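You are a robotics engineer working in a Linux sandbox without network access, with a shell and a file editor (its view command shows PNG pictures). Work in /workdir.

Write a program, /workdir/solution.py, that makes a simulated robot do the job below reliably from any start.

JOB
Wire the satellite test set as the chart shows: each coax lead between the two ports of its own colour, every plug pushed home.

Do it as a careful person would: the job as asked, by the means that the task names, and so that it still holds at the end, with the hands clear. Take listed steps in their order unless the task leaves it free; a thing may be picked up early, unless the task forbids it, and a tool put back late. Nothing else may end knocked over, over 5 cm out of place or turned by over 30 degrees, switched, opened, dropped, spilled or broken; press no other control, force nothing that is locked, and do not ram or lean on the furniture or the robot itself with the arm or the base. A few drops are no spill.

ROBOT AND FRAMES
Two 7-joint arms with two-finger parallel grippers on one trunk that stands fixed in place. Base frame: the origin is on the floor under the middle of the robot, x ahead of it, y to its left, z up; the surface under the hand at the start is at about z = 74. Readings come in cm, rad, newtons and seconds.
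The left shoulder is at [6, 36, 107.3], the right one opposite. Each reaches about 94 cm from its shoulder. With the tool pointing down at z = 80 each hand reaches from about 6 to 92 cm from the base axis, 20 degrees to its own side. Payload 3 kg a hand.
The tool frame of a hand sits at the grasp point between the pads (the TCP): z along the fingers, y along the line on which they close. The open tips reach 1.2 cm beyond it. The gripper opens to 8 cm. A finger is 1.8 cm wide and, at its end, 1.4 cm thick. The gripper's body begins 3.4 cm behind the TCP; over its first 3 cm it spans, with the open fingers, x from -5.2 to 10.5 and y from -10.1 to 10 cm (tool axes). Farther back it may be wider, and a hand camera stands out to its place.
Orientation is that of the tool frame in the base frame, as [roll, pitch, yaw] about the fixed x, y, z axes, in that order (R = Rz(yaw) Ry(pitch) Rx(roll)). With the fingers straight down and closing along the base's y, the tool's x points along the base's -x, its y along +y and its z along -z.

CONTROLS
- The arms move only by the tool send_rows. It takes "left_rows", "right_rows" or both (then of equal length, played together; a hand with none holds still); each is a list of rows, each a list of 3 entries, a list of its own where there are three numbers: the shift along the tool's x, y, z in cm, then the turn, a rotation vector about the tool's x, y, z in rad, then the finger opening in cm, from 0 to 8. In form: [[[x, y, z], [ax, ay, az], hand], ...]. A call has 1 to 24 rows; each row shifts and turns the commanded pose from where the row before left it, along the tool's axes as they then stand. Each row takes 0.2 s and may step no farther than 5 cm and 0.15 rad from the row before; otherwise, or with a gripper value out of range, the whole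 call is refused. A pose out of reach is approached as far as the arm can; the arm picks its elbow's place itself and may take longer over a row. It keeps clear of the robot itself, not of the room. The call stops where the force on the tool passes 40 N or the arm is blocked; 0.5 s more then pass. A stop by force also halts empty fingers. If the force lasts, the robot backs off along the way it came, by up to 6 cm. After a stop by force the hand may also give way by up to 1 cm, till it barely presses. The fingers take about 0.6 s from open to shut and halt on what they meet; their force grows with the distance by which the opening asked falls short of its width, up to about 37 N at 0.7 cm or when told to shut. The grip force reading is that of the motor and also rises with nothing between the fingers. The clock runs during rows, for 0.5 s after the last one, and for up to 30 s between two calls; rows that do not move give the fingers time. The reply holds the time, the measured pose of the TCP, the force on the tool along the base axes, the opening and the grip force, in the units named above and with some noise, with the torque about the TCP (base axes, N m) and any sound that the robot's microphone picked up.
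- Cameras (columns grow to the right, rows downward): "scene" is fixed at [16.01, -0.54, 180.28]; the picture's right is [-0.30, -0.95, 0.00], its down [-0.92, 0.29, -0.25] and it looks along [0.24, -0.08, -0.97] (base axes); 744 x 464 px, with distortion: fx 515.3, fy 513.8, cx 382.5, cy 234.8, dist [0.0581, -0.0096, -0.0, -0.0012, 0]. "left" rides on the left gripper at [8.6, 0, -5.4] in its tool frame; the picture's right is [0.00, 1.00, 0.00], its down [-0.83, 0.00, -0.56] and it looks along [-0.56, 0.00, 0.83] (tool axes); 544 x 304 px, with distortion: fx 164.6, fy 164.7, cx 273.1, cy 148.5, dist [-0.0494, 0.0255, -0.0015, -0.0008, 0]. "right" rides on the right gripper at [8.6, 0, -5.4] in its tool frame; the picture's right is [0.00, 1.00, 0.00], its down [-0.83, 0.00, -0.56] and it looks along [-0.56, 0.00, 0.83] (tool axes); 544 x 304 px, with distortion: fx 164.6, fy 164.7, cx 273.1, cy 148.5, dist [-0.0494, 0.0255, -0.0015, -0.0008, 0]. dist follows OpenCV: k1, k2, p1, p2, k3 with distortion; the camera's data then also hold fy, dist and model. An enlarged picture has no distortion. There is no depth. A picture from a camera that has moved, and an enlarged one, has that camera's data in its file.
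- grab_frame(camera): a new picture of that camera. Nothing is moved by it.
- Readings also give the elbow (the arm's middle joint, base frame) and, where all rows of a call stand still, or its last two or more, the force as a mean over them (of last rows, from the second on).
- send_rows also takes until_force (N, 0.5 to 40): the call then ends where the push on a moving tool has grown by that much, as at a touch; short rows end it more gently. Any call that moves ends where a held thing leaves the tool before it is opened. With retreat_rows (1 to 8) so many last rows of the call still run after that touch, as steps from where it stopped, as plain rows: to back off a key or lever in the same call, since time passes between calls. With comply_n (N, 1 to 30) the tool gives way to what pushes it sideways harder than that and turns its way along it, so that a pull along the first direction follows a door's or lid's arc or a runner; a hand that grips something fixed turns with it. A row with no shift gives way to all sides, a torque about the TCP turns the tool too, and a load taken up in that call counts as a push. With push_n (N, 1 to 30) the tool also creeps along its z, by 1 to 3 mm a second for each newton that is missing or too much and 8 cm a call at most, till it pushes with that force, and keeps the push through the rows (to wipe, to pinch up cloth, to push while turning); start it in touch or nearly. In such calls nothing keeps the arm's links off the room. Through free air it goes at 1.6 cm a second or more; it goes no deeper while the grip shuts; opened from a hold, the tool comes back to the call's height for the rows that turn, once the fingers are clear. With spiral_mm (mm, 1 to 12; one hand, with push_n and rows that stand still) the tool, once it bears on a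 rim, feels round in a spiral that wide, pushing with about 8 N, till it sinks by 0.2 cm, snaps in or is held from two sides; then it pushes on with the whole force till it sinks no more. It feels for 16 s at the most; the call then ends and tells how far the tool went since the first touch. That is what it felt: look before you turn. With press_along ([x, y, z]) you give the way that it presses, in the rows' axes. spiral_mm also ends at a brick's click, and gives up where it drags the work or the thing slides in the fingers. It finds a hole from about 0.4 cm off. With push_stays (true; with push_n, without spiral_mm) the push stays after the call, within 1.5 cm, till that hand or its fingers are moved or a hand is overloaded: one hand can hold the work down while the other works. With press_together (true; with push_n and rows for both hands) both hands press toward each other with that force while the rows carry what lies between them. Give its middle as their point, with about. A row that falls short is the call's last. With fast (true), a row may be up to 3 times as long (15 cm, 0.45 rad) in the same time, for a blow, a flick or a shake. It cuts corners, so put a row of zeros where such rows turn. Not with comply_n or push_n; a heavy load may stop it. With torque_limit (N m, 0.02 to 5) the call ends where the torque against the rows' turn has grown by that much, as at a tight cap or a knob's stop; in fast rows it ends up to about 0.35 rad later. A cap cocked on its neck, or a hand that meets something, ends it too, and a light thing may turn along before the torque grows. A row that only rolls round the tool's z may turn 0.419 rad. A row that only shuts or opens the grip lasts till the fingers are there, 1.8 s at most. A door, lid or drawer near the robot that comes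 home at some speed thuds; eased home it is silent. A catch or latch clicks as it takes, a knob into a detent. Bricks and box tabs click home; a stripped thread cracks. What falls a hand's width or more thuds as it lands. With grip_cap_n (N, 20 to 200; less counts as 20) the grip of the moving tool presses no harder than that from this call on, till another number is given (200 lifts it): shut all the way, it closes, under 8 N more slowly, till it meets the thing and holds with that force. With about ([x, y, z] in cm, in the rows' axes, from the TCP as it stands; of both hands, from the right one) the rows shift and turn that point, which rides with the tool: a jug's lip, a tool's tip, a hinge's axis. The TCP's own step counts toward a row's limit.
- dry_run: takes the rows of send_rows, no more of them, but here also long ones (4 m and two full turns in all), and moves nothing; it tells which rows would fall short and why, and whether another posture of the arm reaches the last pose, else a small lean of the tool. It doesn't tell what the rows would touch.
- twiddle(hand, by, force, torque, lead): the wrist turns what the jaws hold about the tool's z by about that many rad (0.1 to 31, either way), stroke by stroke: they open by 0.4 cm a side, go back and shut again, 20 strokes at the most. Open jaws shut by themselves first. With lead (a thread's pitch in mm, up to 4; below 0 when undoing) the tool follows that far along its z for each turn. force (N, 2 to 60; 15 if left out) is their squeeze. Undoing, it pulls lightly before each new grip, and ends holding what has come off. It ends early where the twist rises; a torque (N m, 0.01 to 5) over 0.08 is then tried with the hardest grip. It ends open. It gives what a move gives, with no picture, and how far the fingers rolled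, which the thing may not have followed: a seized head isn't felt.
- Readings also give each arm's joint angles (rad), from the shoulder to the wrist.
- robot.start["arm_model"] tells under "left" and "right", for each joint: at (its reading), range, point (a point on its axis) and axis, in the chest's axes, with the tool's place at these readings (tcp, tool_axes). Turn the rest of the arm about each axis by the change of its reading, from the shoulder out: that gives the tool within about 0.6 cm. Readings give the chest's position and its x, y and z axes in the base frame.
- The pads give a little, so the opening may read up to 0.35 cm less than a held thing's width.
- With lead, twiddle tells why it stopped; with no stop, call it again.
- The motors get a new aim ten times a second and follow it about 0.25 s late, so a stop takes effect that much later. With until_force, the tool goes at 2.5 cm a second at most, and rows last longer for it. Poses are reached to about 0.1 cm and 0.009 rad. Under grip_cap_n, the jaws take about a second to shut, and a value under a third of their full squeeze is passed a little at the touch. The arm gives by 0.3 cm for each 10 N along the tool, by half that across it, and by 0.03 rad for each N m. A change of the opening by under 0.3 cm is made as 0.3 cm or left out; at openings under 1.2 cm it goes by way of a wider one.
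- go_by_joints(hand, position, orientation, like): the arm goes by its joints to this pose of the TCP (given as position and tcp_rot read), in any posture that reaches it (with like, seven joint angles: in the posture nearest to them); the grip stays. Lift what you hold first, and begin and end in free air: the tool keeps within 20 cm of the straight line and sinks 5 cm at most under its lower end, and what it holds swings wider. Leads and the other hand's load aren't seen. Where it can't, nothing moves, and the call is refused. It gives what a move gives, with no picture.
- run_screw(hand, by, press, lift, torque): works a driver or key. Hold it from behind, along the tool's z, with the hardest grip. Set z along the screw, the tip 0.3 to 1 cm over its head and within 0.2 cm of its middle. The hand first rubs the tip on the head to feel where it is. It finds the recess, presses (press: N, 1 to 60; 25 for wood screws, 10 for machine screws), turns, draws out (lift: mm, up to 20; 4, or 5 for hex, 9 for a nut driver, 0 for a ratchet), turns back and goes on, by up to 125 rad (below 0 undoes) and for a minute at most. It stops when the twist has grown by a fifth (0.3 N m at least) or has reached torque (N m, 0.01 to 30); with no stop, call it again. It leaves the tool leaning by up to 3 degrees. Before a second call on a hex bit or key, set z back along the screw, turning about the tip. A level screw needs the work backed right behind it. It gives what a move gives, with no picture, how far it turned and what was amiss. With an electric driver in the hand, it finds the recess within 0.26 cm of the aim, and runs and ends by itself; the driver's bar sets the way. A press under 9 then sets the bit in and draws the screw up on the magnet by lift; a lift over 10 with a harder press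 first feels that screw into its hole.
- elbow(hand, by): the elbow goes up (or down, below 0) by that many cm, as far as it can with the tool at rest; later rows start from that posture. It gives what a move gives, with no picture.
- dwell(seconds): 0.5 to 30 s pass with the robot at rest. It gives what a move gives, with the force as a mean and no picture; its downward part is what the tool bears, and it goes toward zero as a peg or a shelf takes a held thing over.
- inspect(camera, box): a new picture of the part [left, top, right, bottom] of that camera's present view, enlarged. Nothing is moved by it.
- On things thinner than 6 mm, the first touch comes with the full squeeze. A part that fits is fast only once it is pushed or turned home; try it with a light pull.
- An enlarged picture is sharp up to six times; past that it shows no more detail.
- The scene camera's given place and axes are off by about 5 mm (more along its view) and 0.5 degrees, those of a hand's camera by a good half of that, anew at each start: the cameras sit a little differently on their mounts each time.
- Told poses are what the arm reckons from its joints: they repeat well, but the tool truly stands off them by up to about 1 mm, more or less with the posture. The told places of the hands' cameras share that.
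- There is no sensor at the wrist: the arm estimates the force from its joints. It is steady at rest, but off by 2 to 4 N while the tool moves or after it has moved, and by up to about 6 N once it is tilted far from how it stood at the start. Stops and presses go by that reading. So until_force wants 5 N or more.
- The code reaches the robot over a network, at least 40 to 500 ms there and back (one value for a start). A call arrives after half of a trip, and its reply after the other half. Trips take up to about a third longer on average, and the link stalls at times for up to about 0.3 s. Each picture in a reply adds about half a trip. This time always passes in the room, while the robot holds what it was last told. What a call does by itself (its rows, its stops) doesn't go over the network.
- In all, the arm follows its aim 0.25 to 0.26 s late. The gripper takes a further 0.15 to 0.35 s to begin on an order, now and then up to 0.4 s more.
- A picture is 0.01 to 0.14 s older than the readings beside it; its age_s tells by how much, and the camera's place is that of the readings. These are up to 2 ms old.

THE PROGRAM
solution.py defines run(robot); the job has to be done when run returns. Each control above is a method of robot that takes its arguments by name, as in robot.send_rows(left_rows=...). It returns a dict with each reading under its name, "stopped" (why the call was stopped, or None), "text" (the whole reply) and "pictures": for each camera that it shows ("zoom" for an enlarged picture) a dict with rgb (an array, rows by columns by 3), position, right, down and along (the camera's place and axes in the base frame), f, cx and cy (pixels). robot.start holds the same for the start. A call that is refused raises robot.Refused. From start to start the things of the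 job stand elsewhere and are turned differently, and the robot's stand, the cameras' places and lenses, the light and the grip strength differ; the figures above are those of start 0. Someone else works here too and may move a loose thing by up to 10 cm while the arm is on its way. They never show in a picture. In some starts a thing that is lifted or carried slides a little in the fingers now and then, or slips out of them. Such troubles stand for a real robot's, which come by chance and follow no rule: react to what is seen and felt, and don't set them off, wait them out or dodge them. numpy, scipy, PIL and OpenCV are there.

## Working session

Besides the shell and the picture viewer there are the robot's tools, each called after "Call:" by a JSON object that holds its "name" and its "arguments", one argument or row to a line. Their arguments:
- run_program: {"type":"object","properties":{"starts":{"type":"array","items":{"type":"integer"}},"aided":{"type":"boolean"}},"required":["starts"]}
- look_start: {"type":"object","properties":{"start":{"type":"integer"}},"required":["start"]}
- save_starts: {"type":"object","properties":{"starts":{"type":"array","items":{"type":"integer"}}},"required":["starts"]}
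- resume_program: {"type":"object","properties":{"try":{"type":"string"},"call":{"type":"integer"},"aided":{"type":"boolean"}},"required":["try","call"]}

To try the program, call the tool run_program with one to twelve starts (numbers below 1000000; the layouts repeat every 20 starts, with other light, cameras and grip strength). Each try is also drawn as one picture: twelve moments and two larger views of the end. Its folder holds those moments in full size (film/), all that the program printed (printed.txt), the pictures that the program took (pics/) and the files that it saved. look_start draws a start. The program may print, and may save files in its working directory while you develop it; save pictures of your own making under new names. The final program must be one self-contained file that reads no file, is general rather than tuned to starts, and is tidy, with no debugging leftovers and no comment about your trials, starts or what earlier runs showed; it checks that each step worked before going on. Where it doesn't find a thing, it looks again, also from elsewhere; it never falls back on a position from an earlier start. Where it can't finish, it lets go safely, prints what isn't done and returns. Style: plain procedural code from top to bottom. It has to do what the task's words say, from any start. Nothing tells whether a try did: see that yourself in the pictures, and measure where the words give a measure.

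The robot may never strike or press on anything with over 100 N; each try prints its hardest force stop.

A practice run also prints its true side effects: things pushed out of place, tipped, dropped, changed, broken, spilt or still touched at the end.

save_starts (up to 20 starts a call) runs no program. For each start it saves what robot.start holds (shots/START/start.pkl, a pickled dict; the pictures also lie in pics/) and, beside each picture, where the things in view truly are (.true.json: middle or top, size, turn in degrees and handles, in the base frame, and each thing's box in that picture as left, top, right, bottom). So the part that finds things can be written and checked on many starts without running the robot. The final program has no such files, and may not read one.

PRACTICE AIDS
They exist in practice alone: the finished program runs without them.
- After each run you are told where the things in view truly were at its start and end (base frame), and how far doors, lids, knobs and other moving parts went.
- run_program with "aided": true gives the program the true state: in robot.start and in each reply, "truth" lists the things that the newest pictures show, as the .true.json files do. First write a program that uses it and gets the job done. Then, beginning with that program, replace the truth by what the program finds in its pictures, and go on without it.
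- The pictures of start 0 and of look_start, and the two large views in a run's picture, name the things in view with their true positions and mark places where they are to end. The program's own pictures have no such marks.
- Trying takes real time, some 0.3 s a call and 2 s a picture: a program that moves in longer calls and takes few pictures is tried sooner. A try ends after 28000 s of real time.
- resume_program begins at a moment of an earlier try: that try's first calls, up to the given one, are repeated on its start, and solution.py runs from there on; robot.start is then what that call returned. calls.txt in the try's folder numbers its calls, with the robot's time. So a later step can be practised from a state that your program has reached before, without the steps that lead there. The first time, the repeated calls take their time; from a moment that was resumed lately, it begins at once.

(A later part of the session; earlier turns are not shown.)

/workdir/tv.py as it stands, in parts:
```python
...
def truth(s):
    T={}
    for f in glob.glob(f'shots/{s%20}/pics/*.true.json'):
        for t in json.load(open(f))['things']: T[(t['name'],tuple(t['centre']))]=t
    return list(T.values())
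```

```bash
cd /workdir && cat src/d_task.py; cat src/z_debug.py
```

```text
# ---------------------------------------------------------------- the steps of the job

LEAD_SPAN = 33.0        # the hands that hold the two ends of a lead stay within this distance
HANG_HEIGHT = 124.0     # of the hand that holds a hanging lead
HANG_DROP = 32.0        # from that hand down to the free plug
PICK_TILT, TAKE_TILT = -50.0, 45.0
HOVER = 6.0             # of a plug's shoulder over its port while both are measured
SIDE = {'left': 1, 'right': -1}
EASY_LEAN = {'left': 120.0, 'right': 225.0}
LEANS = {'left': np.arange(70, 201, 5.0), 'right': np.arange(160, 291, 5.0)}


def nominal_grip(angle, behind, beside):
    """A held plug in tool axes: its shoulder and axis, for a tool that leans by angle when the plug points down."""
    R = leaning(0.0, angle)
    return np.array([-beside, 0, -behind]) @ R, -UP @ R


PICK_GRIP = nominal_grip(90 + PICK_TILT, 2.0, 0.85)
TAKE_GRIP = nominal_grip(TAKE_TILT, 2.0, 0.8)


def over_port(port, grip, lean, height):
    """The tool's pose that holds the plug upright with its shoulder this high over the port."""
    shoulder, axis = grip
    R = leaning(lean, np.degrees(np.arctan2(axis[0], axis[2])))
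    R = turn_onto(R @ axis, -UP) @ R
    return port + height * UP - R @ shoulder, R


def plan_insertion(hand, port, grip, near=None):
    """The side to which the hand best leans at this port, the arm's posture there and the cost."""
    plans = []
    for lean in LEANS[hand]:
        p, R = over_port(port, grip, lean, 0)
        if clearance(p + HAND_POINTS @ R.T).min() > 0:
            q, cost = best_posture(hand, p, R, near)
            plans.append((lean, q, cost + ((lean - EASY_LEAN[hand]) / 40) ** 2))
    return min(plans, key=lambda plan: plan[2], default=(EASY_LEAN[hand], None, np.inf))


def holds_plug(hand):
    return 1.1 < opening(hand) < 1.6


def check_grips():
    for hand in HANDS:
        if state['grip'][hand] and not holds_plug(hand):
            raise Setback(f'the {hand} hand lost its plug')


def park_place(hand, shift=(0, 0)):
    return placed([(-7 + shift[0], SIDE[hand] * (27 + shift[1]), 106)], state['board'])[0]


def park(robot, hand, shift=(0, 0)):
    """Takes the hand to where it is out of the way and sees its side of the table."""
    if np.linalg.norm(pose(hand)[0] - park_place(hand, shift)) > 1:
        travel(robot, hand, park_place(hand, shift), leaning(180.0, -5))


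def survey(robot):
    """Finds the board and the chart; returns the ports of each colour."""
    for x, left_y, right_y in ((46, 22, -20), (40, 36, -4), (55, 8, -32)):
        for hand, y in (('right', right_y), ('left', left_y))[::1 if right_y < -10 else -1]:
            travel(robot, hand, np.array([x, y, 106.0]), leaning(180.0, -5))
        shots = [look(robot, hand) for hand in HANDS]
        board, quality = locate_board(shots)
        if quality > 0.25:
            state['board'], state['chart'] = board, locate_chart(shots, board)[0]
            pairs = pair_ports(shots, board)
            for colour in pairs:
                seen = {hand: lying_plugs(shot, colour, board[:2] + [0, SIDE[hand] * 32], (26, 14), count=2)
                        for hand, shot in zip(HANDS, shots)}
                state['side'][colour] = max(HANDS, key=lambda hand: sum(fit[2] for fit in seen[hand]))
            return pairs
    raise Setback('the test set was not found')


def distinct(fits, least, apart):
    kept = []
    for fit in fits:
        if fit[2] > least and all(np.linalg.norm(fit[0] - k[0] - BODY / 2 * (fit[1] - k[1])) > apart for k in kept):
            kept.append(fit)
    return kept


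def find_loose_plugs(robot, colour):
    """Looks for the lead's plugs from one place after another."""
    first = state['side'][colour]
    for shift in ((0, 0), (8, -8), (-6, 6)):
        for hand in (first, OTHER[first]):
            park(robot, hand, shift)
            shot = look(robot, hand)
            middle = placed([(0, SIDE[hand] * 24, 0)], state['board'])[0]
            for shoulder, _, _ in distinct(lying_plugs(shot, colour, middle[:2], (28, 28), count=6), 0.28, 5.5)[:3]:
                close = look_closely(robot, hand, shoulder, 7.0)
                plugs = distinct(lying_plugs(close, colour, shoulder[:2], (7, 7)), 0.36, 1.2)
                if plugs:
                    state['side'][colour] = hand
                    return plugs
            park(robot, hand)
    raise Setback('no plug of it was found')


def pick_pose(shoulder, axis, tilt, turn):
    """The tool's pose at a lying plug, with the hand leant by tilt and turned off the plug's line by turn."""
    R = leaning(azimuth_of(axis) + turn, tilt)
    if tilt == PICK_TILT:
        return shoulder - 1.5 * axis + 1.5 * heading(azimuth_of(axis) + turn) - R @ PICK_GRIP[0], R
    lowest = 0.9 * abs(R[2, 0]) + 1.2 * abs(R[2, 2])
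    return shoulder - BODY / 2 * axis + (lowest + 0.1 - FLAT) * UP, R


def plan_pick(plugs):
    """Which plug to pick, with which hand and how. Only a pick at PICK_TILT holds it so that it can be plugged in."""
    ways = [(PICK_TILT, turn, 0) for turn in (0, -12, 12, -24, 24)]
    ways += [(tilt, flip + turn, 8) for tilt in (-20, 0) for flip in (0, 180) for turn in (0, -24, 24)]
    options = []
    for shoulder, axis, quality in plugs:
        neighbour = min([np.linalg.norm(np.cross(other[0] - shoulder, axis)) for other in plugs
                         if 0 < np.linalg.norm(other[0] - shoulder) < 6], default=9)
        failed = sum(np.linalg.norm(place - shoulder) < 1.2 for place in state['failed picks'])
        for tilt, turn, cost in ways:
            skew = abs((turn + 90) % 180 - 90)
            width = np.clip(neighbour - 1.6, 2.0, 2.8) + skew / 30
            cost += skew / 30 + 4 * failed - 3 * quality + 5 * max(0, width / 2 + 2.2 + skew / 40 - neighbour)
            p, R = pick_pose(shoulder, axis, tilt, turn)
            least = cost + shortfall(clearance(p + HAND_POINTS @ R.T)[None], 2.0)[0]
            options += [(least, cost, hand, shoulder, axis, tilt, turn, width) for hand in HANDS]
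    best_cost, best = 30, None
    for least, cost, hand, shoulder, axis, tilt, turn, width in sorted(options, key=lambda option: option[0]):
        if least < best_cost:
            q, effort = best_posture(hand, *pick_pose(shoulder, axis, tilt, turn))
            if cost + effort < best_cost:
                best_cost, best = cost + effort, (hand, shoulder, axis, tilt, turn, width, q)
    if best is None:
        raise Setback('its plugs lie where no hand can get at them')
    return best


def pick(robot, colour):
    """Picks one of the lead's plugs up from where it lies; returns the hand that holds it."""
    hand, shoulder, axis, tilt, turn, width, q = plan_pick(find_loose_plugs(robot, colour))
    state['failed picks'].append(shoulder)
    park(robot, OTHER[hand])
    p, R = pick_pose(shoulder, axis, tilt, turn)
    travel(robot, hand, p + 7 * UP, R, q)
    close = look_closely(robot, hand, shoulder - axis, 4.0)
    fits = [fit for fit in lying_plugs(close, colour, (shoulder - axis)[:2], (1.6, 1.6), count=2) if fit[1] @ axis > 0.9]
    if not fits or fits[0][2] < 0.35:
        raise Setback('the plug is no longer where it was seen')
    shoulder, axis, _ = fits[0]
    p, R = pick_pose(shoulder, axis, tilt, turn)
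    reach(robot, hand, p + 2 * UP, R, width)
    move(robot, hand, p, R, step=0.5, until_force=9)
    if pose(hand)[0][2] - p[2] > 0.35:
        raise Setback('the fingers came down on something')
    move(robot, hand, width=0)
    if not holds_plug(hand):
        raise Setback('the fingers missed the plug')
    axis = heading(azimuth_of(axis) + 180 * round(turn / 180) + turn)
    state['grip'][hand] = PICK_GRIP if tilt == PICK_TILT else (BODY / 2 * axis @ R, axis @ R)
    state['failed picks'].pop()
    reach(robot, hand, p + 14 * UP, R)
    check_grips()
    return hand


def hang_pose(holder, spot, lean):
    """The holding hand's pose that lets the free plug hang over this spot."""
    return np.array([spot[0], spot[1], HANG_HEIGHT]) + 4 * heading(lean), leaning(lean, 90 + PICK_TILT)


def plan_hang(holder, ports, plans):
    """Where the lead is to hang so that both arms are at ease."""
    taker = OTHER[holder]
    options = []
    for share, ahead in grid([0, 0.35, 0.7], [0, -7]):
        spot = ports[taker] + share * (ports[holder] - ports[taker]) + [ahead, 0, 0]
        spot[2] = HANG_HEIGHT - HANG_DROP
        cost = best_posture(holder, *hang_pose(holder, spot, plans[holder][0]), plans[holder][1])[1]
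        cost += best_posture(taker, *over_port(spot, TAKE_GRIP, plans[taker][0], 0), plans[taker][1])[1]
        options.append((cost + share, spot))
    return min(options, key=lambda option: option[0])[1]


def hanging_plug(robot, hand, colour, guess, radius):
    """The shoulder, axis and score of the plug that hangs near guess."""
    shot = look_closely(robot, hand, guess + 1.2 * UP, radius + 2.5)
    view = unit(guess - shot['position'])
    toward = unit(view * [1, 1, 0])
    across = np.cross(toward, UP)
    steps = np.arange(-radius, radius + 0.1, 0.2)
    rays = guess + 1.2 * UP + grid(steps, steps) @ [across, np.cross(across, view)] - shot['position']
    axes = unit(-UP + grid(np.arange(-0.6, 0.61, 0.15)) * across)
    fits = []
    for scale in 1 + np.linspace(-1, 1, 3) * radius / 2 / np.linalg.norm(guess - shot['position']):
        for shoulder, axis in spot_plugs(shot, colour, shot['position'] + scale * rays, axes, 2):
            fits.append(refine_plug(shot, colour, shoulder, axis, toward, [0.3, 0.15, radius / 5, 5, 6]))
    return max(fits, key=lambda fit: fit[2])


def take_hanging_plug(robot, holder, colour, ports, plans):
    """Lifts the lead till it hangs free, and takes its lower plug with the other hand."""
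    taker = OTHER[holder]
    lean, q, _ = plans[taker]
    spot = plan_hang(holder, ports, plans)
    p, R = pose(holder)
    if p[2] < HANG_HEIGHT - 8:
        travel(robot, holder, np.array([p[0], p[1], HANG_HEIGHT - 4]), R)
        check_grips()
    travel(robot, holder, *hang_pose(holder, spot, plans[holder][0]), plans[holder][1])
    check_grips()
    p, R = over_port(spot, TAKE_GRIP, lean, 0)
    travel(robot, taker, p + 9 * heading(lean) + 3 * UP, R, q)
    move(robot, taker, width=6)
    check_grips()
    take_readings(robot.dwell(seconds=5))
    check_grips()
    shoulder, axis, quality = hanging_plug(robot, taker, colour, spot, 6.0)
    if quality < 0.35:
        raise Setback('the hanging plug was not seen')
    for _ in range(6):
        p, R = over_port(shoulder, TAKE_GRIP, lean, 0)
        if np.linalg.norm(p + 5 * heading(lean) - pose(taker)[0]) > 2:
            reach(robot, taker, p + 5 * heading(lean), R)
        before = shoulder
        shoulder, axis, quality = hanging_plug(robot, taker, colour, before, 3.0)
        if quality < 0.35:
            raise Setback('the hanging plug was not seen again')
        if np.linalg.norm(shoulder - before) < 0.4:
            break
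        take_readings(robot.dwell(seconds=2))
        check_grips()
    middle = shoulder - 1.6 * axis
    p, R = over_port(middle - 1.6 * UP, TAKE_GRIP, lean, 0)
    reach(robot, taker, p, R, 4, step=1.0)
    move(robot, taker, width=0)
    if not holds_plug(taker):
        raise Setback('the fingers missed the hanging plug')
    state['grip'][taker] = TAKE_GRIP


def fit_held_plug(shot, colour, shoulder, axis, closing):
    """The pose of a plug that has been seen or taken at this pose between fingers that close along closing."""
    normal = np.cross(axis, closing)
    tries = grid(np.arange(-1.5, 1.6, 0.1), np.arange(-0.9, 1, 0.3), np.radians(np.arange(-24, 25, 8.0)), [0, 22.5])
    axes = np.cos(tries[:, 2:3]) * axis + np.sin(tries[:, 2:3]) * normal
    shoulders = shoulder + tries[:, :2] @ [axis, normal] + 1.6 * (axes - axis)
    scores = edge_score(shot, shoulders, axes, tries[:, 3], 3.0, True) + 0.4 * tint_score(shot, colour, shoulders, axes, 3.0, True)
    i = (scores - 0.2 * tries[:, 2] ** 2).argmax()
    return refine_plug(shot, colour, shoulders[i], axes[i], normal, [0.1, 0.06, 0.3, 1.5, 7], True)


def measure_grip(robot, hand, colour):
    """Fits the held plug in the hand's own picture; returns its shoulder and axis in tool axes."""
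    p, R = pose(hand)
    shoulder, axis = p + R @ state['grip'][hand][0], R @ state['grip'][hand][1]
    shot = look_closely(robot, hand, shoulder - 1.35 * axis, 2.9)
    shoulder, axis, quality = fit_held_plug(shot, colour, shoulder, axis, R[:, 1])
    if quality < 0.25:
        raise Setback(f'the plug in the {hand} hand was not seen')
    state['grip'][hand] = (shoulder - p) @ R, axis @ R
    return state['grip'][hand]


def shoulder_of(hand):
    p, R = pose(hand)
    return p + R @ state['grip'][hand][0]


def push_home(robot, hand, port, lean):
    """Lowers the plug onto the port and pushes; tells how that went: 'home', 'missed' or 'stuck'."""
    grip = state['grip'][hand]
    move(robot, hand, *over_port(port, grip, lean, BARREL + 0.4))
    reply = move(robot, hand, *over_port(port, grip, lean, -1.2), step=0.2, until_force=26)
    if 'snap' in str(reply.get('heard')):
        return 'home'
    return 'missed' if shoulder_of(hand)[2] - port[2] > BARREL - 0.3 else 'stuck'


def insert(robot, hand, colour, port):
    """Measures the plug and its port, and pushes the plug home."""
    for _ in range(2):
        grip = measure_grip(robot, hand, colour)
        lean, q, cost = plan_insertion(hand, port, grip, joints(hand))
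        if cost > 20:
            raise BadGrip(hand)
        travel(robot, hand, *over_port(port, grip, lean, HOVER), q)
        check_grips()
        found, quality = locate_port(look_closely(robot, hand, port, 2.0), port)
        if quality < 0.2:
            raise Setback('its port is hidden')
        ways = heading(np.array([lean, lean + 90]))
        for miss in ((0, 0), (0.18, 0), (-0.18, 0), (0.36, 0), (-0.36, 0)):
            result = push_home(robot, hand, found + (state['aim'][hand] + miss) @ ways, lean)
            check_grips()
            if result != 'missed':
                break
        if result == 'home':
            state['aim'][hand] += 0.6 * (ways @ (shoulder_of(hand) - found) - state['aim'][hand])
            state['home'][colour, hand] = np.r_[shoulder_of(hand)[:2], found[2]]
            return
        move(robot, hand, pose(hand)[0] + 4 * UP)
        check_grips()
    raise BadGrip(hand)


def let_go(robot, hand):
    """Opens the fingers and draws the hand back and up."""
    move(robot, hand, width=max(2.4, opening(hand)))
    state['grip'][hand] = None
    p, R = pose(hand)
    move(robot, hand, p - 3.5 * R[:, 2], step=1.5)
    move(robot, hand, p - 6 * R[:, 2] + 8 * UP)


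def unplug(robot, hand, colour):
    """Takes a plug out of its port again, so that the lead's other end can be lifted by it."""
    port = state['home'].pop((colour, hand))
    lean, q, _ = plan_insertion(hand, port, PICK_GRIP)
    p, R = over_port(port, PICK_GRIP, lean, 0)
    state['home'][colour, hand] = port
    travel(robot, hand, p - 5 * R[:, 2] + 6 * UP, R, q)
    reach(robot, hand, p - 3 * R[:, 2], R, 2.5)
    move(robot, hand, p, R, step=0.5, until_force=10)
    move(robot, hand, width=0)
    if not holds_plug(hand):
        raise Setback('the fingers missed the plug that was to come out again')
    del state['home'][colour, hand]
    state['grip'][hand] = PICK_GRIP
    move(robot, hand, p + 3 * UP, R, step=0.4)
    reach(robot, hand, p + 14 * UP, R)
    check_grips()


def wait_pose(hand, port, plan):
    """Where a hand holds its plug while the other hand works."""
    return (*over_port(port, PICK_GRIP, plan[0], 20), plan[1])


def carry_on(robot, colour, ports):
    """Wires one lead, from whatever state it is in."""
    grips, home = state['grip'], [hand for hand in HANDS if (colour, hand) in state['home']]
    if not any(grips.values()):
        if home:
            unplug(robot, home.pop(), colour)
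        else:
            pick(robot, colour)
    if not home and not all(grips.values()):
        holder = 'left' if grips['left'] else 'right'
        plans = {hand: plan_insertion(hand, ports[hand], PICK_GRIP if hand == holder else TAKE_GRIP) for hand in HANDS}
        take_hanging_plug(robot, holder, colour, ports, plans)
        state['order'] = (OTHER[holder], holder)
        travel(robot, holder, *wait_pose(holder, ports[holder], plans[holder]))
        check_grips()
    for hand in state['order']:
        if grips[hand]:
            insert(robot, hand, colour, ports[hand])
            let_go(robot, hand)
            park(robot, hand)


def regroup(robot):
    """After a setback: notes which plugs are still held, and takes the empty hands out of the way."""
    for hand in HANDS:
        if not (state['grip'][hand] and holds_plug(hand)):
            if np.linalg.norm(pose(hand)[0] - park_place(hand)) > 1:
                let_go(robot, hand)
            state['grip'][hand] = None
            park(robot, hand)


def wire(robot, colour, ports):
    """Wires one lead; returns None, or why it could not be done."""
    trouble = None
    for _ in range(8):
        try:
            if trouble:
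                regroup(robot)
            return carry_on(robot, colour, ports)
        except Setback as setback:
            trouble = setback
    return trouble


def run(robot):
    state.clear()
    state.update({'readings': dict(robot.start), 'offset': {}, 'mount': {}, 'home': {}, 'side': {}, 'failed picks': [],
                  'grip': dict.fromkeys(HANDS), 'width': dict.fromkeys(HANDS, 8.0),
                  'aim': {hand: np.array([0.12, 0.0]) for hand in HANDS},
                  'board': np.array([300.0, 0, 0]), 'chart': np.array([300.0, 0, 0])})
    calibrate(robot)
    pairs = survey(robot)
    for colour, ports in pairs.items():
        trouble = wire(robot, colour, ports)
        if trouble:
            print(f'The {colour} lead is not wired: {trouble}.')
            return


# ---- development instrumentation
import time as _time, pickle as _pickle, sys as _sys
np.set_printoptions(precision=2, suppress=True, linewidth=220)
_n = {'call': 0, 'pic': 0, 'truth': None, 't0': _time.time()}
def _log(*a):
    print(f"[{_n['call']} {state['readings']['t']:.0f}s]", *a, flush=True)
class _Robot:
    def __init__(s, r): s.r = r; s.start = r.start; s.Refused = r.Refused
    def __getattr__(s, k):
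        def f(**kw):
            try: out = getattr(s.r, k)(**kw)
            except s.r.Refused as e:
                _log('REFUSED', k, str(e)[:200]); raise
            _n['call'] += 1
            if out.get('truth'): _n['truth'] = out['truth']
            if (out.get('stopped') or out.get('heard')) and kw.get('until_force', 0) < 20:
                h = 'left' if 'left_rows' in kw or kw.get('hand') == 'left' else 'right'
                _log('   ', k, h, str(out.get('stopped'))[:16]+str(out.get('stopped'))[-25:], 'heard', out.get('heard'), 'F', out.get(h + '_wrist_force'))
            if k == 'go_by_joints':
                dq = np.abs(np.array(out[kw['hand'] + '_joint angles']) - kw['like']).max()
                if dq > 0.1: _log('    posture differs', dq)
            for h in HANDS:
                if state['grip'][h] and h + '_gripper_width' in out and abs(out[h + '_gripper_width'] - opening(h)) > 0.05 and state['width'][h] == 0:
                    _log('    WIDTH', h, opening(h), '->', out[h + '_gripper_width'], 'in', k, kw.get('hand'))
            return out
        return f
def _true(colour, near):
    T = _n['truth']
    if not T: return ''
    T = T['things'] if isinstance(T, dict) else T
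    c = [t for t in T if t['name'] == colour + ' coax plug']
    if not c: return 'no truth'
    t = min(c, key=lambda t: np.linalg.norm(np.array(t['centre']) - near))
    return f"err {near - t['centre']} true tilt {t['tilt']} yaw {t['yaw']}"
def _overlay(shot, pts, name):
    im = shot['rgb'].copy()
    for u in project(shot, pts.reshape(-1, 3)): cv2.circle(im, tuple(int(v) for v in np.clip(u.round(), -9, 999)), 1, (0, 255, 255), -1)
    cv2.imwrite(f"o_{_n['call']:03d}_{name}.png", im[..., ::-1])
def _plugpts(shot, s, a, held=False):
    rolls = np.arange(-22, 23, 1.0); n = len(rolls)
    roll = rolls[edge_score(shot, np.tile(s, (n, 1)), np.tile(a, (n, 1)), rolls, 1.0, held).argmax()]
    _n['roll'] = roll
    return plug_points(shot, plug_edges(held), s[None], a[None], np.array([roll]))[0][0]
def _wrap(name, after):
    f = globals()[name]
    def g(*a, **k):
        r = f(*a, **k); after(r, *a, **k); return r
    globals()[name] = g
def _keep(r, *a, **k): _n['shot'] = r
def _save(kind, **d):
    shot = {k: v for k, v in _n['shot'].items() if isinstance(k, str)}
    _pickle.dump(dict(d, shot=shot, truth=_n['truth'], poses={h: pose(h) for h in HANDS}), open(f"d_{_n['call']:03d}_{kind}.pkl", 'wb'))
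_wrap('look_closely', _keep); _wrap('look', _keep)
_q = {}
_wrap('refine_plug', lambda r, *a, **k: _q.update(q=r[2]))
_wrap('calibrate', lambda r, *a: _log('offset', state['offset']))
_wrap('survey', lambda r, *a: _log('board', state['board'], 'chart', state['chart'], state['side']))
_wrap('find_loose_plugs', lambda r, robot, c: _log('found', c, [(f[0], round(azimuth_of(f[1])), round(f[2], 2)) for f in r]))
_wrap('pick', lambda r, robot, c: _log('picked', c, r, pose(r)[0], opening(r)))
def _tilt(a): return f"tilt {np.degrees(np.arccos(-a[2])):.1f} az {azimuth_of(a):.0f}"
def _hang(r, robot, hand, colour, guess, radius):
    s, a, q = r; _overlay(_n['shot'], _plugpts(_n['shot'], s, a), 'hang'); _save('hang', colour=colour, hand=hand, guess=guess, radius=radius, fit=r)
    _log('hang', colour, s, 'off', s - guess, _tilt(a), 'q', round(q, 2), _true(colour, s - 1.235 * a))
_wrap('hanging_plug', _hang)
def _grip(r, robot, hand, colour):
    p, R = pose(hand); s, a = p + R @ r[0], R @ r[1]
    _overlay(_n['shot'], _plugpts(_n['shot'], s, a, True), 'grip'); _save('grip', colour=colour, hand=hand, grip=r)
    ang = np.degrees(np.arctan2(r[1][0], r[1][2])); v = leaning(0.0, ang) @ r[0]
    _log('grip', hand, f"angle {ang:.1f} side {np.degrees(r[1][1]):.1f} behind {-v[2]:.2f} beside {-v[0]:.2f} y {v[1]:.2f} w {opening(hand)} roll {_n['roll']:.0f} q {_q['q']:.2f}", _tilt(a), _true(colour, s - 1.235 * a))
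_wrap('measure_grip', _grip)
def _port(r, shot, guess):
    _n['found'] = r[0]
    _overlay(shot, np.vstack([r[0] + ring_points(HOLE_RADIUS, 12), r[0] + ring_points(RING_RADIUS, 24) - 0.05 * UP]), 'port'); _save('port', guess=guess, fit=r)
    _log('port', r[0], 'off', r[0] - guess, 'q', round(float(r[1]), 2))
_wrap('locate_port', _port)
_wrap('push_home', lambda r, robot, hand, port, lean: _log('push', hand, r.upper(), 'lean', lean, 'shoulder-aim', shoulder_of(hand) - port, 'ahead/aside of found', heading(np.array([lean, lean + 90])) @ (shoulder_of(hand) - _n['found']), 'F', state['readings'][hand + '_wrist_force']))
_wrap('plan_pick', lambda r, plugs: _log('plan pick', r[:6]))
_co = carry_on
def carry_on(*a):
    try: return _co(*a)
    except Setback as e:
        _log('SETBACK', a[1], e); raise
_run = run
def run(robot):
    try: _run(_Robot(robot))
    except Setback as e: _log('END', e)
    _log('home', len(state['home']), 'real', round(_time.time() - _n['t0']), _time.ctime())
```

```bash
cd /workdir && ls runs/ && ls runs/016_start2 | head -60 && cat runs/016_start2/printed.txt | cut -c1-220 | head -80
```

```text
002_start0
003_start0
004_start0
005_start0
006_start0
007_start0
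008_start0
009_start0
010_start1
010_start10
010_start12
010_start14
010_start17
010_start18
010_start2
010_start3
010_start4
010_start5
010_start7
010_start9
011_start0
012_start0
013_start0
014_start0
015_start0
016_start2
calls.txt
d_020_hang.pkl
d_022_hang.pkl
d_026_grip.pkl
d_028_port.pkl
d_035_grip.pkl
d_037_port.pkl
d_057_hang.pkl
d_059_hang.pkl
d_063_grip.pkl
d_065_port.pkl
d_072_grip.pkl
d_074_port.pkl
film
film.png
o_020_hang.png
o_022_hang.png
o_026_grip.png
o_028_port.png
o_035_grip.png
o_037_port.png
o_057_hang.png
o_059_hang.png
o_063_grip.png
o_065_port.png
o_072_grip.png
o_074_port.png
pics
printed.txt
solution.py
[0 0s] offset {'left': array([-0.27,  0.  ,  0.42]), 'right': array([-0.02,  0.01, -0.24])}
[4 3s] board [46.8   9.98 -0.42] chart [65.12  7.55 -4.97] {'red': 'left', 'black': 'left', 'yellow': 'right', 'green': 'left', 'white': 'right'}
[7 14s] found red [(array([49.65, 33.73, 74.69]), -119, np.float64(0.55)), (array([45.48, 36.02, 74.69]), -118, np.float64(0.54))]
[7 14s] plan pick ('left', array([49.65, 33.73, 74.69]), array([-0.48, -0.88,  0.  ]), -50.0, 0, np.float64(2.8))
[14 27s] picked red left [50.37 35.69 89.53] 1.29
[15 27s]     posture differs 0.10533976742249002
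[15 30s] REFUSED go_by_joints it found no way there; nothing moved
[15 30s] REFUSED go_by_joints it found no way there; nothing moved
[20 44s] hang red [56.31  7.66 92.  ] off [ 1.73 -0.11  0.  ] tilt 3.6 az -178 q 0.77 err [-0.11 -0.04 -0.06] true tilt 3 yaw -23.0
[22 48s] hang red [56.43  7.82 92.02] off [0.12 0.16 0.02] tilt 3.0 az 74 q 0.72 err [-0.09  0.06 -0.04] true tilt 3 yaw -23.0
[26 57s] grip right angle 44.4 side 1.3 behind 2.10 beside 0.97 y -0.07 w 1.33 roll 3 q 0.67 tilt 1.1 az 95 err [-0.11 -0.07 -0.06] true tilt 2 yaw -23.0
[28 58s] port [54.77  8.03 77.83] off [0.19 0.26 0.13] q 0.6
[30 63s] push right HOME lean 220.0 shoulder-aim [-0.04 -0.   -0.03] ahead/aside of found [ 0.15 -0.03] F [-0.4, 0.7, -0.5]
[35 70s] grip left angle 40.5 side 0.6 behind 2.04 beside 0.80 y 0.04 w 1.29 roll 0 q 0.50 tilt 0.9 az 79 err [-0.01  0.03 -0.01] true tilt 1 yaw 138.0
[37 72s] port [48.25 21.25 80.27] off [0.1  0.03 0.07] q 0.57
[39 77s] push left HOME lean 115.0 shoulder-aim [-0.04 -0.02 -0.02] ahead/aside of found [0.12 0.04] F [-0.4, -3.2, 3.3]
[45 84s] found black [(array([63.79, 35.57, 74.69]), -75, np.float64(0.47)), (array([58.91, 34.4 , 74.69]), -96, np.float64(0.46))]
[45 84s] plan pick ('left', array([58.91, 34.4 , 74.69]), array([-0.1, -1. ,  0. ]), -50.0, 0, np.float64(2.8))
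[51 97s] picked black left [59.09 36.65 89.44] 1.33
[52 97s]     posture differs 0.12331556273677236
[57 115s] hang black [54.55  3.93 92.14] off [-0.   -0.24  0.14] tilt 2.2 az 96 q 0.77 err [-0.05 -0.02 -0.03] true tilt 3 yaw -130.0
[59 118s] hang black [54.69  3.87 92.09] off [ 0.14 -0.06 -0.05] tilt 2.3 az 73 q 0.74 err [-0.02  0.03 -0.07] true tilt 3 yaw -131.0
[63 126s] grip right angle 43.7 side 0.4 behind 1.94 beside 0.83 y -0.07 w 1.37 roll -11 q 0.71 tilt 1.7 az 60 err [-0.03  0.05  0.04] true tilt 2 yaw -130.0
[65 128s] port [54.88  4.49 77.75] off [0.32 0.31 0.05] q 0.58
[67 133s] push right HOME lean 220.0 shoulder-aim [-0.1  -0.03  0.07] ahead/aside of found [ 0.24 -0.06] F [-3.2, -0.4, 0.7]
[72 139s] grip left angle 42.8 side -0.5 behind 1.94 beside 0.81 y 0.02 w 1.33 roll -4 q 0.64 tilt 2.8 az 115 err [ 0.   -0.08  0.09] true tilt 7 yaw -143.0
[74 142s] port [55.45 21.05 80.15] off [ 0.1  -0.12 -0.05] q 0.65
[76 146s] push left HOME lean 105.0 shoulder-aim [0.06 0.05 0.17] ahead/aside of found [ 0.15 -0.04] F [-3.0, -2.3, 2.3]
[79 149s] REFUSED go_by_joints it found no way there; nothing moved
[83 152s] found yellow [(array([ 51.83, -18.93,  74.69]), 103, np.float64(0.63)), (array([ 56.47, -17.82,  74.69]), 104, np.float64(0.62))]
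[83 152s] plan pick ('right', array([ 51.83, -18.93,  74.69]), array([-0.23,  0.97,  0.  ]), -50.0, 0, np.float64(2.8))
[89 167s] picked yellow right [ 52.42 -20.74  89.43] 1.33
[90 171s] SETBACK yellow the right hand has no clear way to [ 43.2  17.5 124. ]
[90 171s] SETBACK yellow the right hand has no clear way to [ 43.2  17.5 124. ]
[90 171s] SETBACK yellow the right hand has no clear way to [ 43.2  17.5 124. ]
[90 171s] SETBACK yellow the right hand has no clear way to [ 43.2  17.5 124. ]
[90 171s] SETBACK yellow the right hand has no clear way to [ 43.2  17.5 124. ]
[90 171s] SETBACK yellow the right hand has no clear way to [ 43.2  17.5 124. ]
[90 171s] SETBACK yellow the right hand has no clear way to [ 43.2  17.5 124. ]
[90 171s] SETBACK yellow the right hand has no clear way to [ 43.2  17.5 124. ]
The yellow lead is not wired: the right hand has no clear way to [ 43.2  17.5 124. ].
[90 171s] home 4 real 384 Fri Dec 25 11:33:17 2026
```

View /workdir/start0/pics/000_scene.png

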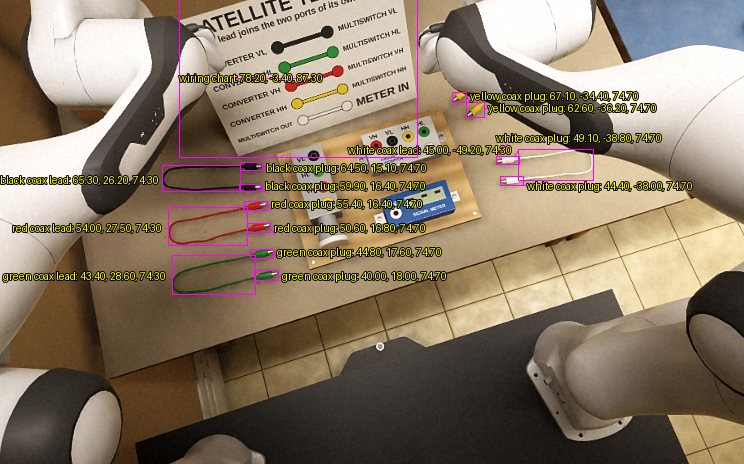

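View /workdir/runs/016_start2/film.png

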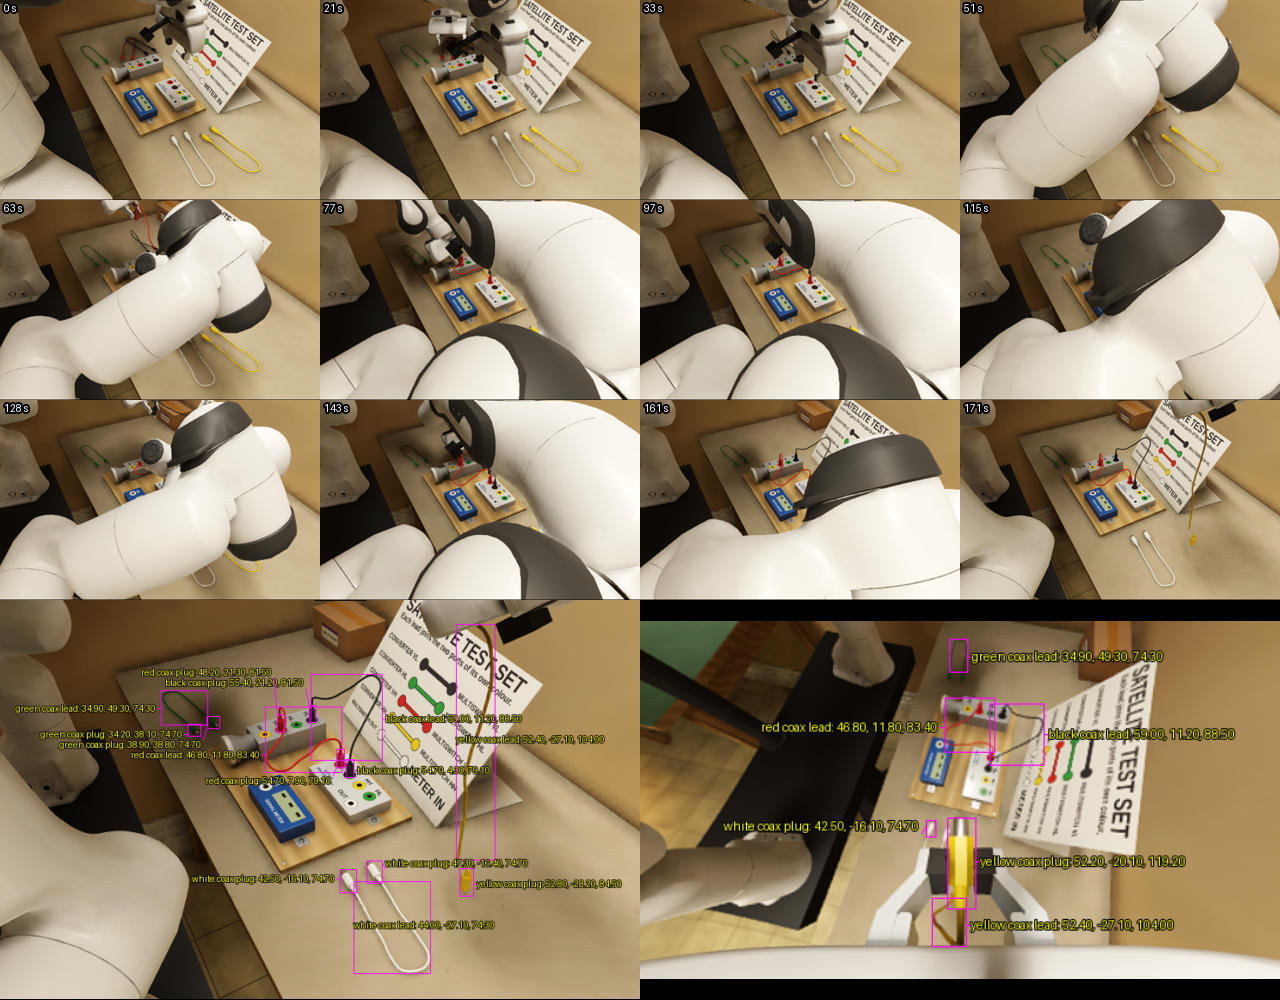

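```bash
cd /workdir && cat tv.py t8.py dev.py mont.py; cat runs/016_start2/calls.txt | cut -c1-150 | sed -n 1,50p; ls runs/016_start2/pics | tr '\n' ' '
```

```text
import glob, json, time, re, sys
from dev import load, Image
exec(open('src/a_head.py').read()+open('src/b_vision.py').read())
np.set_printoptions(precision=2, suppress=True, linewidth=200)
def truth(s):
    T={}
    for f in glob.glob(f'shots/{s%20}/pics/*.true.json'):
        for t in json.load(open(f))['things']: T[(t['name'],tuple(t['centre']))]=t
    return list(T.values())
import time
from solution import *
state.update(home={},readings={})
for b,c in (((51.9,-9.95,0),(68.5,-3.9,3)),((46.8,9.8,0),(65.1,7,-6)),((56.8,-10,0),(76,-20,-11))):
  state['board']=np.array(b,float); state['chart']=np.array(c,float); P=placed(PORTS,b); state['home']={}
  for col,(i,j) in dict(red=(1,4),black=(3,5),yellow=(0,6),green=(2,7),white=(8,9)).items():
    t=time.time(); holder='left' if col in ('red','black','green') else 'right'
    ports={'left':P[i],'right':P[j]}
    pl={h:plan_insertion(h,ports[h],PICK_GRIP if h==holder else TAKE_GRIP) for h in HANDS}
    print(col,[(h[0],v[0],round(v[2],1),v[1]) for h,v in pl.items()],plan_hang(holder,ports,pl),round(time.time()-t,1))
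    state['home'][col,0]=P[i]; state['home'][col,1]=P[j]
import json, numpy as np, cv2
from PIL import Image
np.set_printoptions(precision=2, suppress=True, linewidth=200)
def load(p):
    p=p.replace('.png','')
    c=json.load(open(p+'.json'))
    for k in ('position','right','down','along','dist'):
        if k in c: c[k]=np.array(c[k],float)
    c['rgb']=np.array(Image.open(p+'.png').convert('RGB'))
    return c
def ray(c,uv):
    uv=np.array(uv,float).reshape(-1,1,2)
    K=np.array([[c['f'],0,c['cx']],[0,c.get('fy',c['f']),c['cy']],[0,0,1]])
    n=cv2.undistortPoints(uv,K,c.get('dist',np.zeros(5))).reshape(-1,2)
    d=n[:,:1]*c['right']+n[:,1:]*c['down']+c['along']
    return d/np.linalg.norm(d,axis=1,keepdims=True)
def hit(c,uv,axis,val):
    d=ray(c,uv); t=(val-c['position'][axis])/d[:,axis]
    return c['position']+d*t[:,None]
def tri(obs):
    A=np.zeros((3,3)); b=np.zeros(3)
    for c,uv in obs:
        d=ray(c,uv)[0]; M=np.eye(3)-np.outer(d,d); A+=M; b+=M@c['position']
    return np.linalg.solve(A,b)
from lib0 import project
def top(c, z, x0, x1, y0, y1, s):
    xs=np.arange(x1,x0,-1/s); ys=np.arange(y1,y0,-1/s)
    X,Y=np.meshgrid(xs,ys,indexing='ij')
    P=np.stack([X,Y,np.full_like(X,z)],-1).reshape(-1,3)
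    uv=project(c,P); uv[((P-c['position'])@c['along'])<1]=-100
    uv=uv.reshape(X.shape+(2,)).astype(np.float32)
    return cv2.remap(c['rgb'],uv[...,0],uv[...,1],cv2.INTER_LINEAR)
def grid(im,x0,x1,y0,y1,s,step=10):
    im=im.copy()
    for x in range(int(np.ceil(x0/step))*step,int(x1)+1,step):
        v=int((x1-x)*s); im[v:v+1,::3]=(0,255,255); cv2.putText(im,str(x),(0,v),0,0.35,(0,255,255))
    for y in range(int(np.ceil(y0/step))*step,int(y1)+1,step):
        u=int((y1-y)*s); im[::3,u:u+1]=(0,255,255); cv2.putText(im,str(y),(u,10),0,0.35,(0,255,255))
    return im
import sys
from PIL import Image, ImageDraw
def mont(files, out, cols=2, scale=1.0):
    ims=[Image.open(f).convert('RGB') for f in files]
    ims=[i.resize((int(i.width*scale),int(i.height*scale)),Image.LANCZOS) for i in ims]
    w=max(i.width for i in ims); h=max(i.height for i in ims)
    M=Image.new('RGB',(w*cols,h*((len(ims)+cols-1)//cols)))
    d=ImageDraw.Draw(M)
    for k,(i,f) in enumerate(zip(ims,files)):
        M.paste(i,((k%cols)*w,(k//cols)*h)); d.text(((k%cols)*w+3,(k//cols)*h+3),f.split('/')[-1],fill=(255,0,255))
    M.save(out)
if __name__=='__main__':
    mont(sys.argv[4:],sys.argv[1],int(sys.argv[2]),float(sys.argv[3]))
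1 1.5 s go_by_joints
2 3.0 s go_by_joints
3 3.1 s grab_frame
4 3.2 s grab_frame
5 14.3 s go_by_joints
6 14.4 s grab_frame
7 16.0 s inspect
8 18.4 s go_by_joints
9 21.1 s go_by_joints
10 21.1 s inspect
11 23.0 s send_rows
12 24.6 s send_rows
13 25.8 s send_rows
14 27.2 s send_rows
15 29.5 s go_by_joints
16 33.5 s go_by_joints
17 37.2 s go_by_joints
18 38.4 s send_rows
19 44.0 s dwell
20 44.0 s inspect
21 47.6 s send_rows
22 47.7 s inspect
23 50.9 s send_rows
24 52.1 s send_rows
25 56.7 s go_by_joints
26 56.8 s inspect
27 58.5 s go_by_joints
28 58.6 s inspect
29 59.7 s send_rows
30 63.3 s send_rows
31 64.5 s send_rows
32 65.7 s send_rows
33 66.9 s send_rows
34 69.7 s go_by_joints
35 69.7 s inspect
36 72.5 s go_by_joints
37 72.5 s inspect
38 73.6 s send_rows
39 76.8 s send_rows
40 77.8 s send_rows
41 79.0 s send_rows
42 80.2 s send_rows
43 83.7 s go_by_joints
44 83.8 s grab_frame
45 86.3 s inspect
46 91.3 s go_by_joints
47 91.4 s inspect
48 93.0 s send_rows
49 94.6 s send_rows
50 95.8 s send_rows
000_left.json 000_left.png 000_right.json 000_right.png 000_scene.json 000_scene.png 003_left.json 003_left.png 004_right.json 004_right.png 007_left.json 007_left.png 008_zoom.json 008_zoom.png 012_zoom.json 012_zoom.png 027_zoom.json 027_zoom.png 029_zoom.json 029_zoom.png 035_zoom.json 035_zoom.png 037_zoom.json 037_zoom.png 046_zoom.json 046_zoom.png 048_zoom.json 048_zoom.png 057_left.json 057_left.png 058_zoom.json 058_zoom.png 061_zoom.json 061_zoom.png 074_zoom.json 074_zoom.png 076_zoom.json 076_zoom.png 081_zoom.json 081_zoom.png 084_zoom.json 084_zoom.png 092_zoom.json 092_zoom.png 094_zoom.json 094_zoom.png 104_right.json 104_right.png 105_zoom.json 105_zoom.png 106_zoom.json 106_zoom.png 109_zoom.json 109_zoom.png 
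```

```bash
cd /workdir && ls runs/015_start0/pics/*right.png runs/015_start0/pics/*left.png; grep -n "yellow\|found" runs/015_start0/printed.txt | cut -c1-200 | head; f=$(ls runs/015_start0/pics/*_right.png | sed -n 3p); python mont.py v/a.png 1 2 $f
```

```text
runs/015_start0/pics/000_left.png
runs/015_start0/pics/000_right.png
runs/015_start0/pics/003_left.png
runs/015_start0/pics/004_right.png
runs/015_start0/pics/008_left.png
runs/015_start0/pics/060_left.png
runs/015_start0/pics/115_right.png
runs/015_start0/pics/119_left.png
runs/015_start0/pics/129_left.png
runs/015_start0/pics/134_left.png
runs/015_start0/pics/143_left.png
runs/015_start0/pics/148_left.png
runs/015_start0/pics/157_left.png
runs/015_start0/pics/162_left.png
runs/015_start0/pics/166_left.png
2:[4 4s] board [ 51.95 -10.    -0.03] chart [69.04 -4.08  2.61] {'red': 'left', 'black': 'left', 'yellow': 'right', 'green': 'left', 'white': 'right'}
3:[7 20s] found red [(array([55.41, 15.33, 74.69]), -96, np.float64(0.6)), (array([50.63, 15.73, 74.69]), -95, np.float64(0.56))]
11:[30 79s] push right HOME lean 220.0 shoulder-aim [-0.02 -0.04  0.03] ahead/aside of found [0.16 0.02] F [-3.1, -1.3, 5.0]
14:[39 98s] push left HOME lean 110.0 shoulder-aim [ 0.02 -0.06  0.01] ahead/aside of found [ 0.06 -0.  ] F [2.4, -0.9, 1.4]
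15:[45 107s] found black [(array([64.25, 14.09, 74.69]), -104, np.float64(0.48)), (array([59.63, 15.45, 74.69]), -104, np.float64(0.48))]
22:[67 164s] push right STUCK lean 225.0 shoulder-aim [0.05 0.09 0.61] ahead/aside of found [ 0.05 -0.01] F [-3.1, 1.8, 4.0]
25:[73 174s] push right HOME lean 225.0 shoulder-aim [-0.08  0.03  0.04] ahead/aside of found [ 0.18 -0.07] F [-4.0, -1.0, 2.8]
28:[82 192s] push left MISSED lean 105.0 shoulder-aim [-0.05  0.02  1.15] ahead/aside of found [0.12 0.04] F [1.3, -1.2, 2.6]
29:[84 197s] push left HOME lean 105.0 shoulder-aim [0.02 0.04 0.06] ahead/aside of found [ 0.3  -0.04] F [1.7, 0.0, 1.8]
30:[94 206s] found yellow [(array([ 43.57, -14.25,  74.69]), -171, np.float64(0.37))]
```

View /workdir/v/a.png

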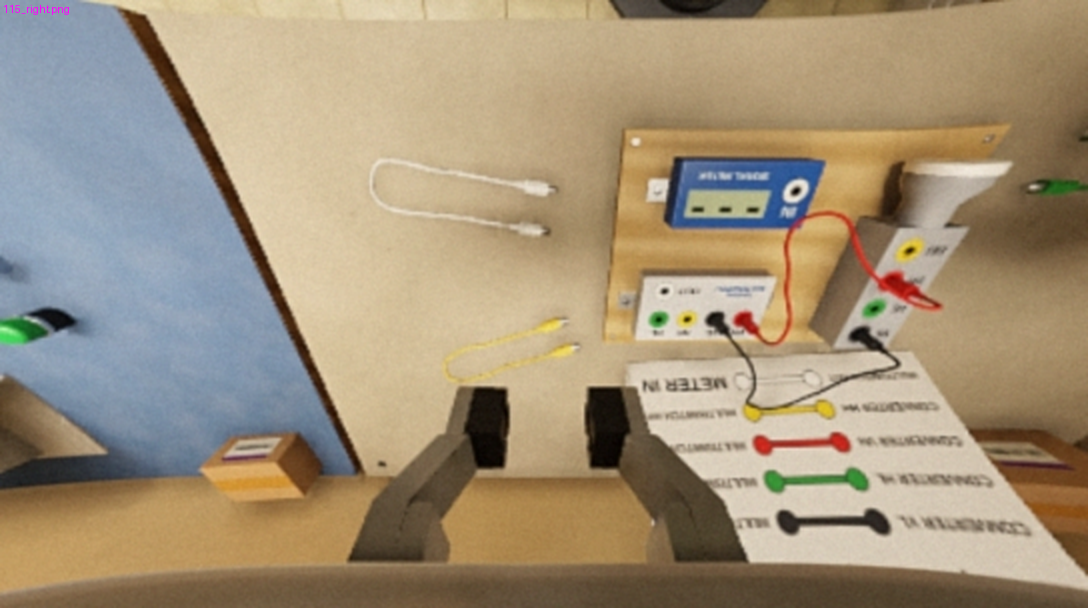

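```bash
cd /workdir && cat t6.py; ls runs/010_start1/pics; cat runs/010_start1/printed.txt | head -5; python - <<'E'
import json
from tv import *
for s in range(20):
    T=truth(s)
    ch=[t for t in T if 'chart' in t['name']]
    print(s,[(t['centre'][:2],t.get('yaw')) for t in ch][:1], sorted(set(t['name'] for t in T if 'coax' not in t['name'] and 'chart' not in t['name'])), sum('plug' in t['name'] for t in T))
E
```

```text
exec(open('tv.py').read())
for s in (1,2,3,4,5,7,9,10,12,14,17,18):
    sh=[load(f'runs/010_start{s}/pics/{n}') for n in ('002_left','004_right')]
    t=time.time(); b,q=locate_board(sh); t1=time.time()-t
    P=pair_ports(sh,b); c,qc=locate_chart(sh,b); t2=time.time()-t
    T=truth(s); ch=[t for t in T if 'chart' in t['name']]
    e=(c[:2]+9.65*heading(c[2])[:2]-ch[0]['centre'][:2],c[2]-90-ch[0]['yaw']) if ch else None
    print(s,b,round(q,2),''.join(k[0] for k in P),''.join(k[0] for k in sorted(list(P)[:4],key=lambda k:P[k]['left'][0])),c,round(qc,2),e,round(t1,1),round(t2,1))
    out=''
    for col in []:
        h=0 if col in('red','green','black') else 1
        t=time.time()
        F=lying_plugs(sh[h],col,b[:2]+[0,(1-2*h)*32],(26,16))
        tp=np.array([t['centre'] for t in T if t['name']==col+' coax plug'])
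        out+=' '+col[0]+':'+','.join(f"{np.linalg.norm(tp-(p-1.235*a),axis=1).min():.1f}{'' if a[1]*(1-2*h)<0 else '!'}/{q:.2f}" for p,a,q in F[:3])

000_left.json
000_left.png
000_right.json
000_right.png
000_scene.json
000_scene.png
002_left.json
002_left.png
003_zoom.json
003_zoom.png
004_right.json
004_right.png
005_zoom.json
005_zoom.png
006_zoom.json
006_zoom.png
007_zoom.json
007_zoom.png
009_zoom.json
009_zoom.png
None [46.97, 23.95, 106.02] [46.93, -19.99, 105.95]
3.06 times; it has an f, cx and cy of its own (307, 544, 3) 17.134369373321533
0 [([78.2, -3.4], -87.0)] [] 10
1 [] [] 10
2 [([74.7, 6.8], -96.0)] [] 10
3 [] [] 10
4 [([85.6, -21.8], -101.0)] [] 10
5 [([87.4, 10.0], -95.0)] [] 10
6 [([87.1, -4.5], -105.0)] [] 10
7 [([79.6, -6.4], -96.0)] [] 10
8 [([80.4, -3.9], -101.0)] [] 10
9 [([78.3, 7.2], -98.0)] [] 10
10 [([75.8, -9.2], -99.0)] [] 10
11 [([77.5, -5.1], -103.0)] [] 10
12 [([81.8, 6.0], -89.0)] [] 10
13 [([82.9, -7.2], -80.0)] [] 10
14 [([77.6, 4.0], -101.0)] [] 10
15 [([85.9, 4.5], -98.0)] [] 10
16 [([84.5, -6.2], -92.0)] [] 10
17 [([79.7, -10.4], -87.0)] [] 10
18 [([88.5, 3.3], -82.0)] [] 10
19 [([81.1, -5.5], -96.0)] [] 10
```

```bash
cd /workdir && python mont.py v/a.png 3 0.78 $(for s in 1 3 4 5 7 9 10 12 14 17 18 2; do ls runs/010_start$s/pics/*_left.png | tail -1; done)
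```

```text
(no output)
```

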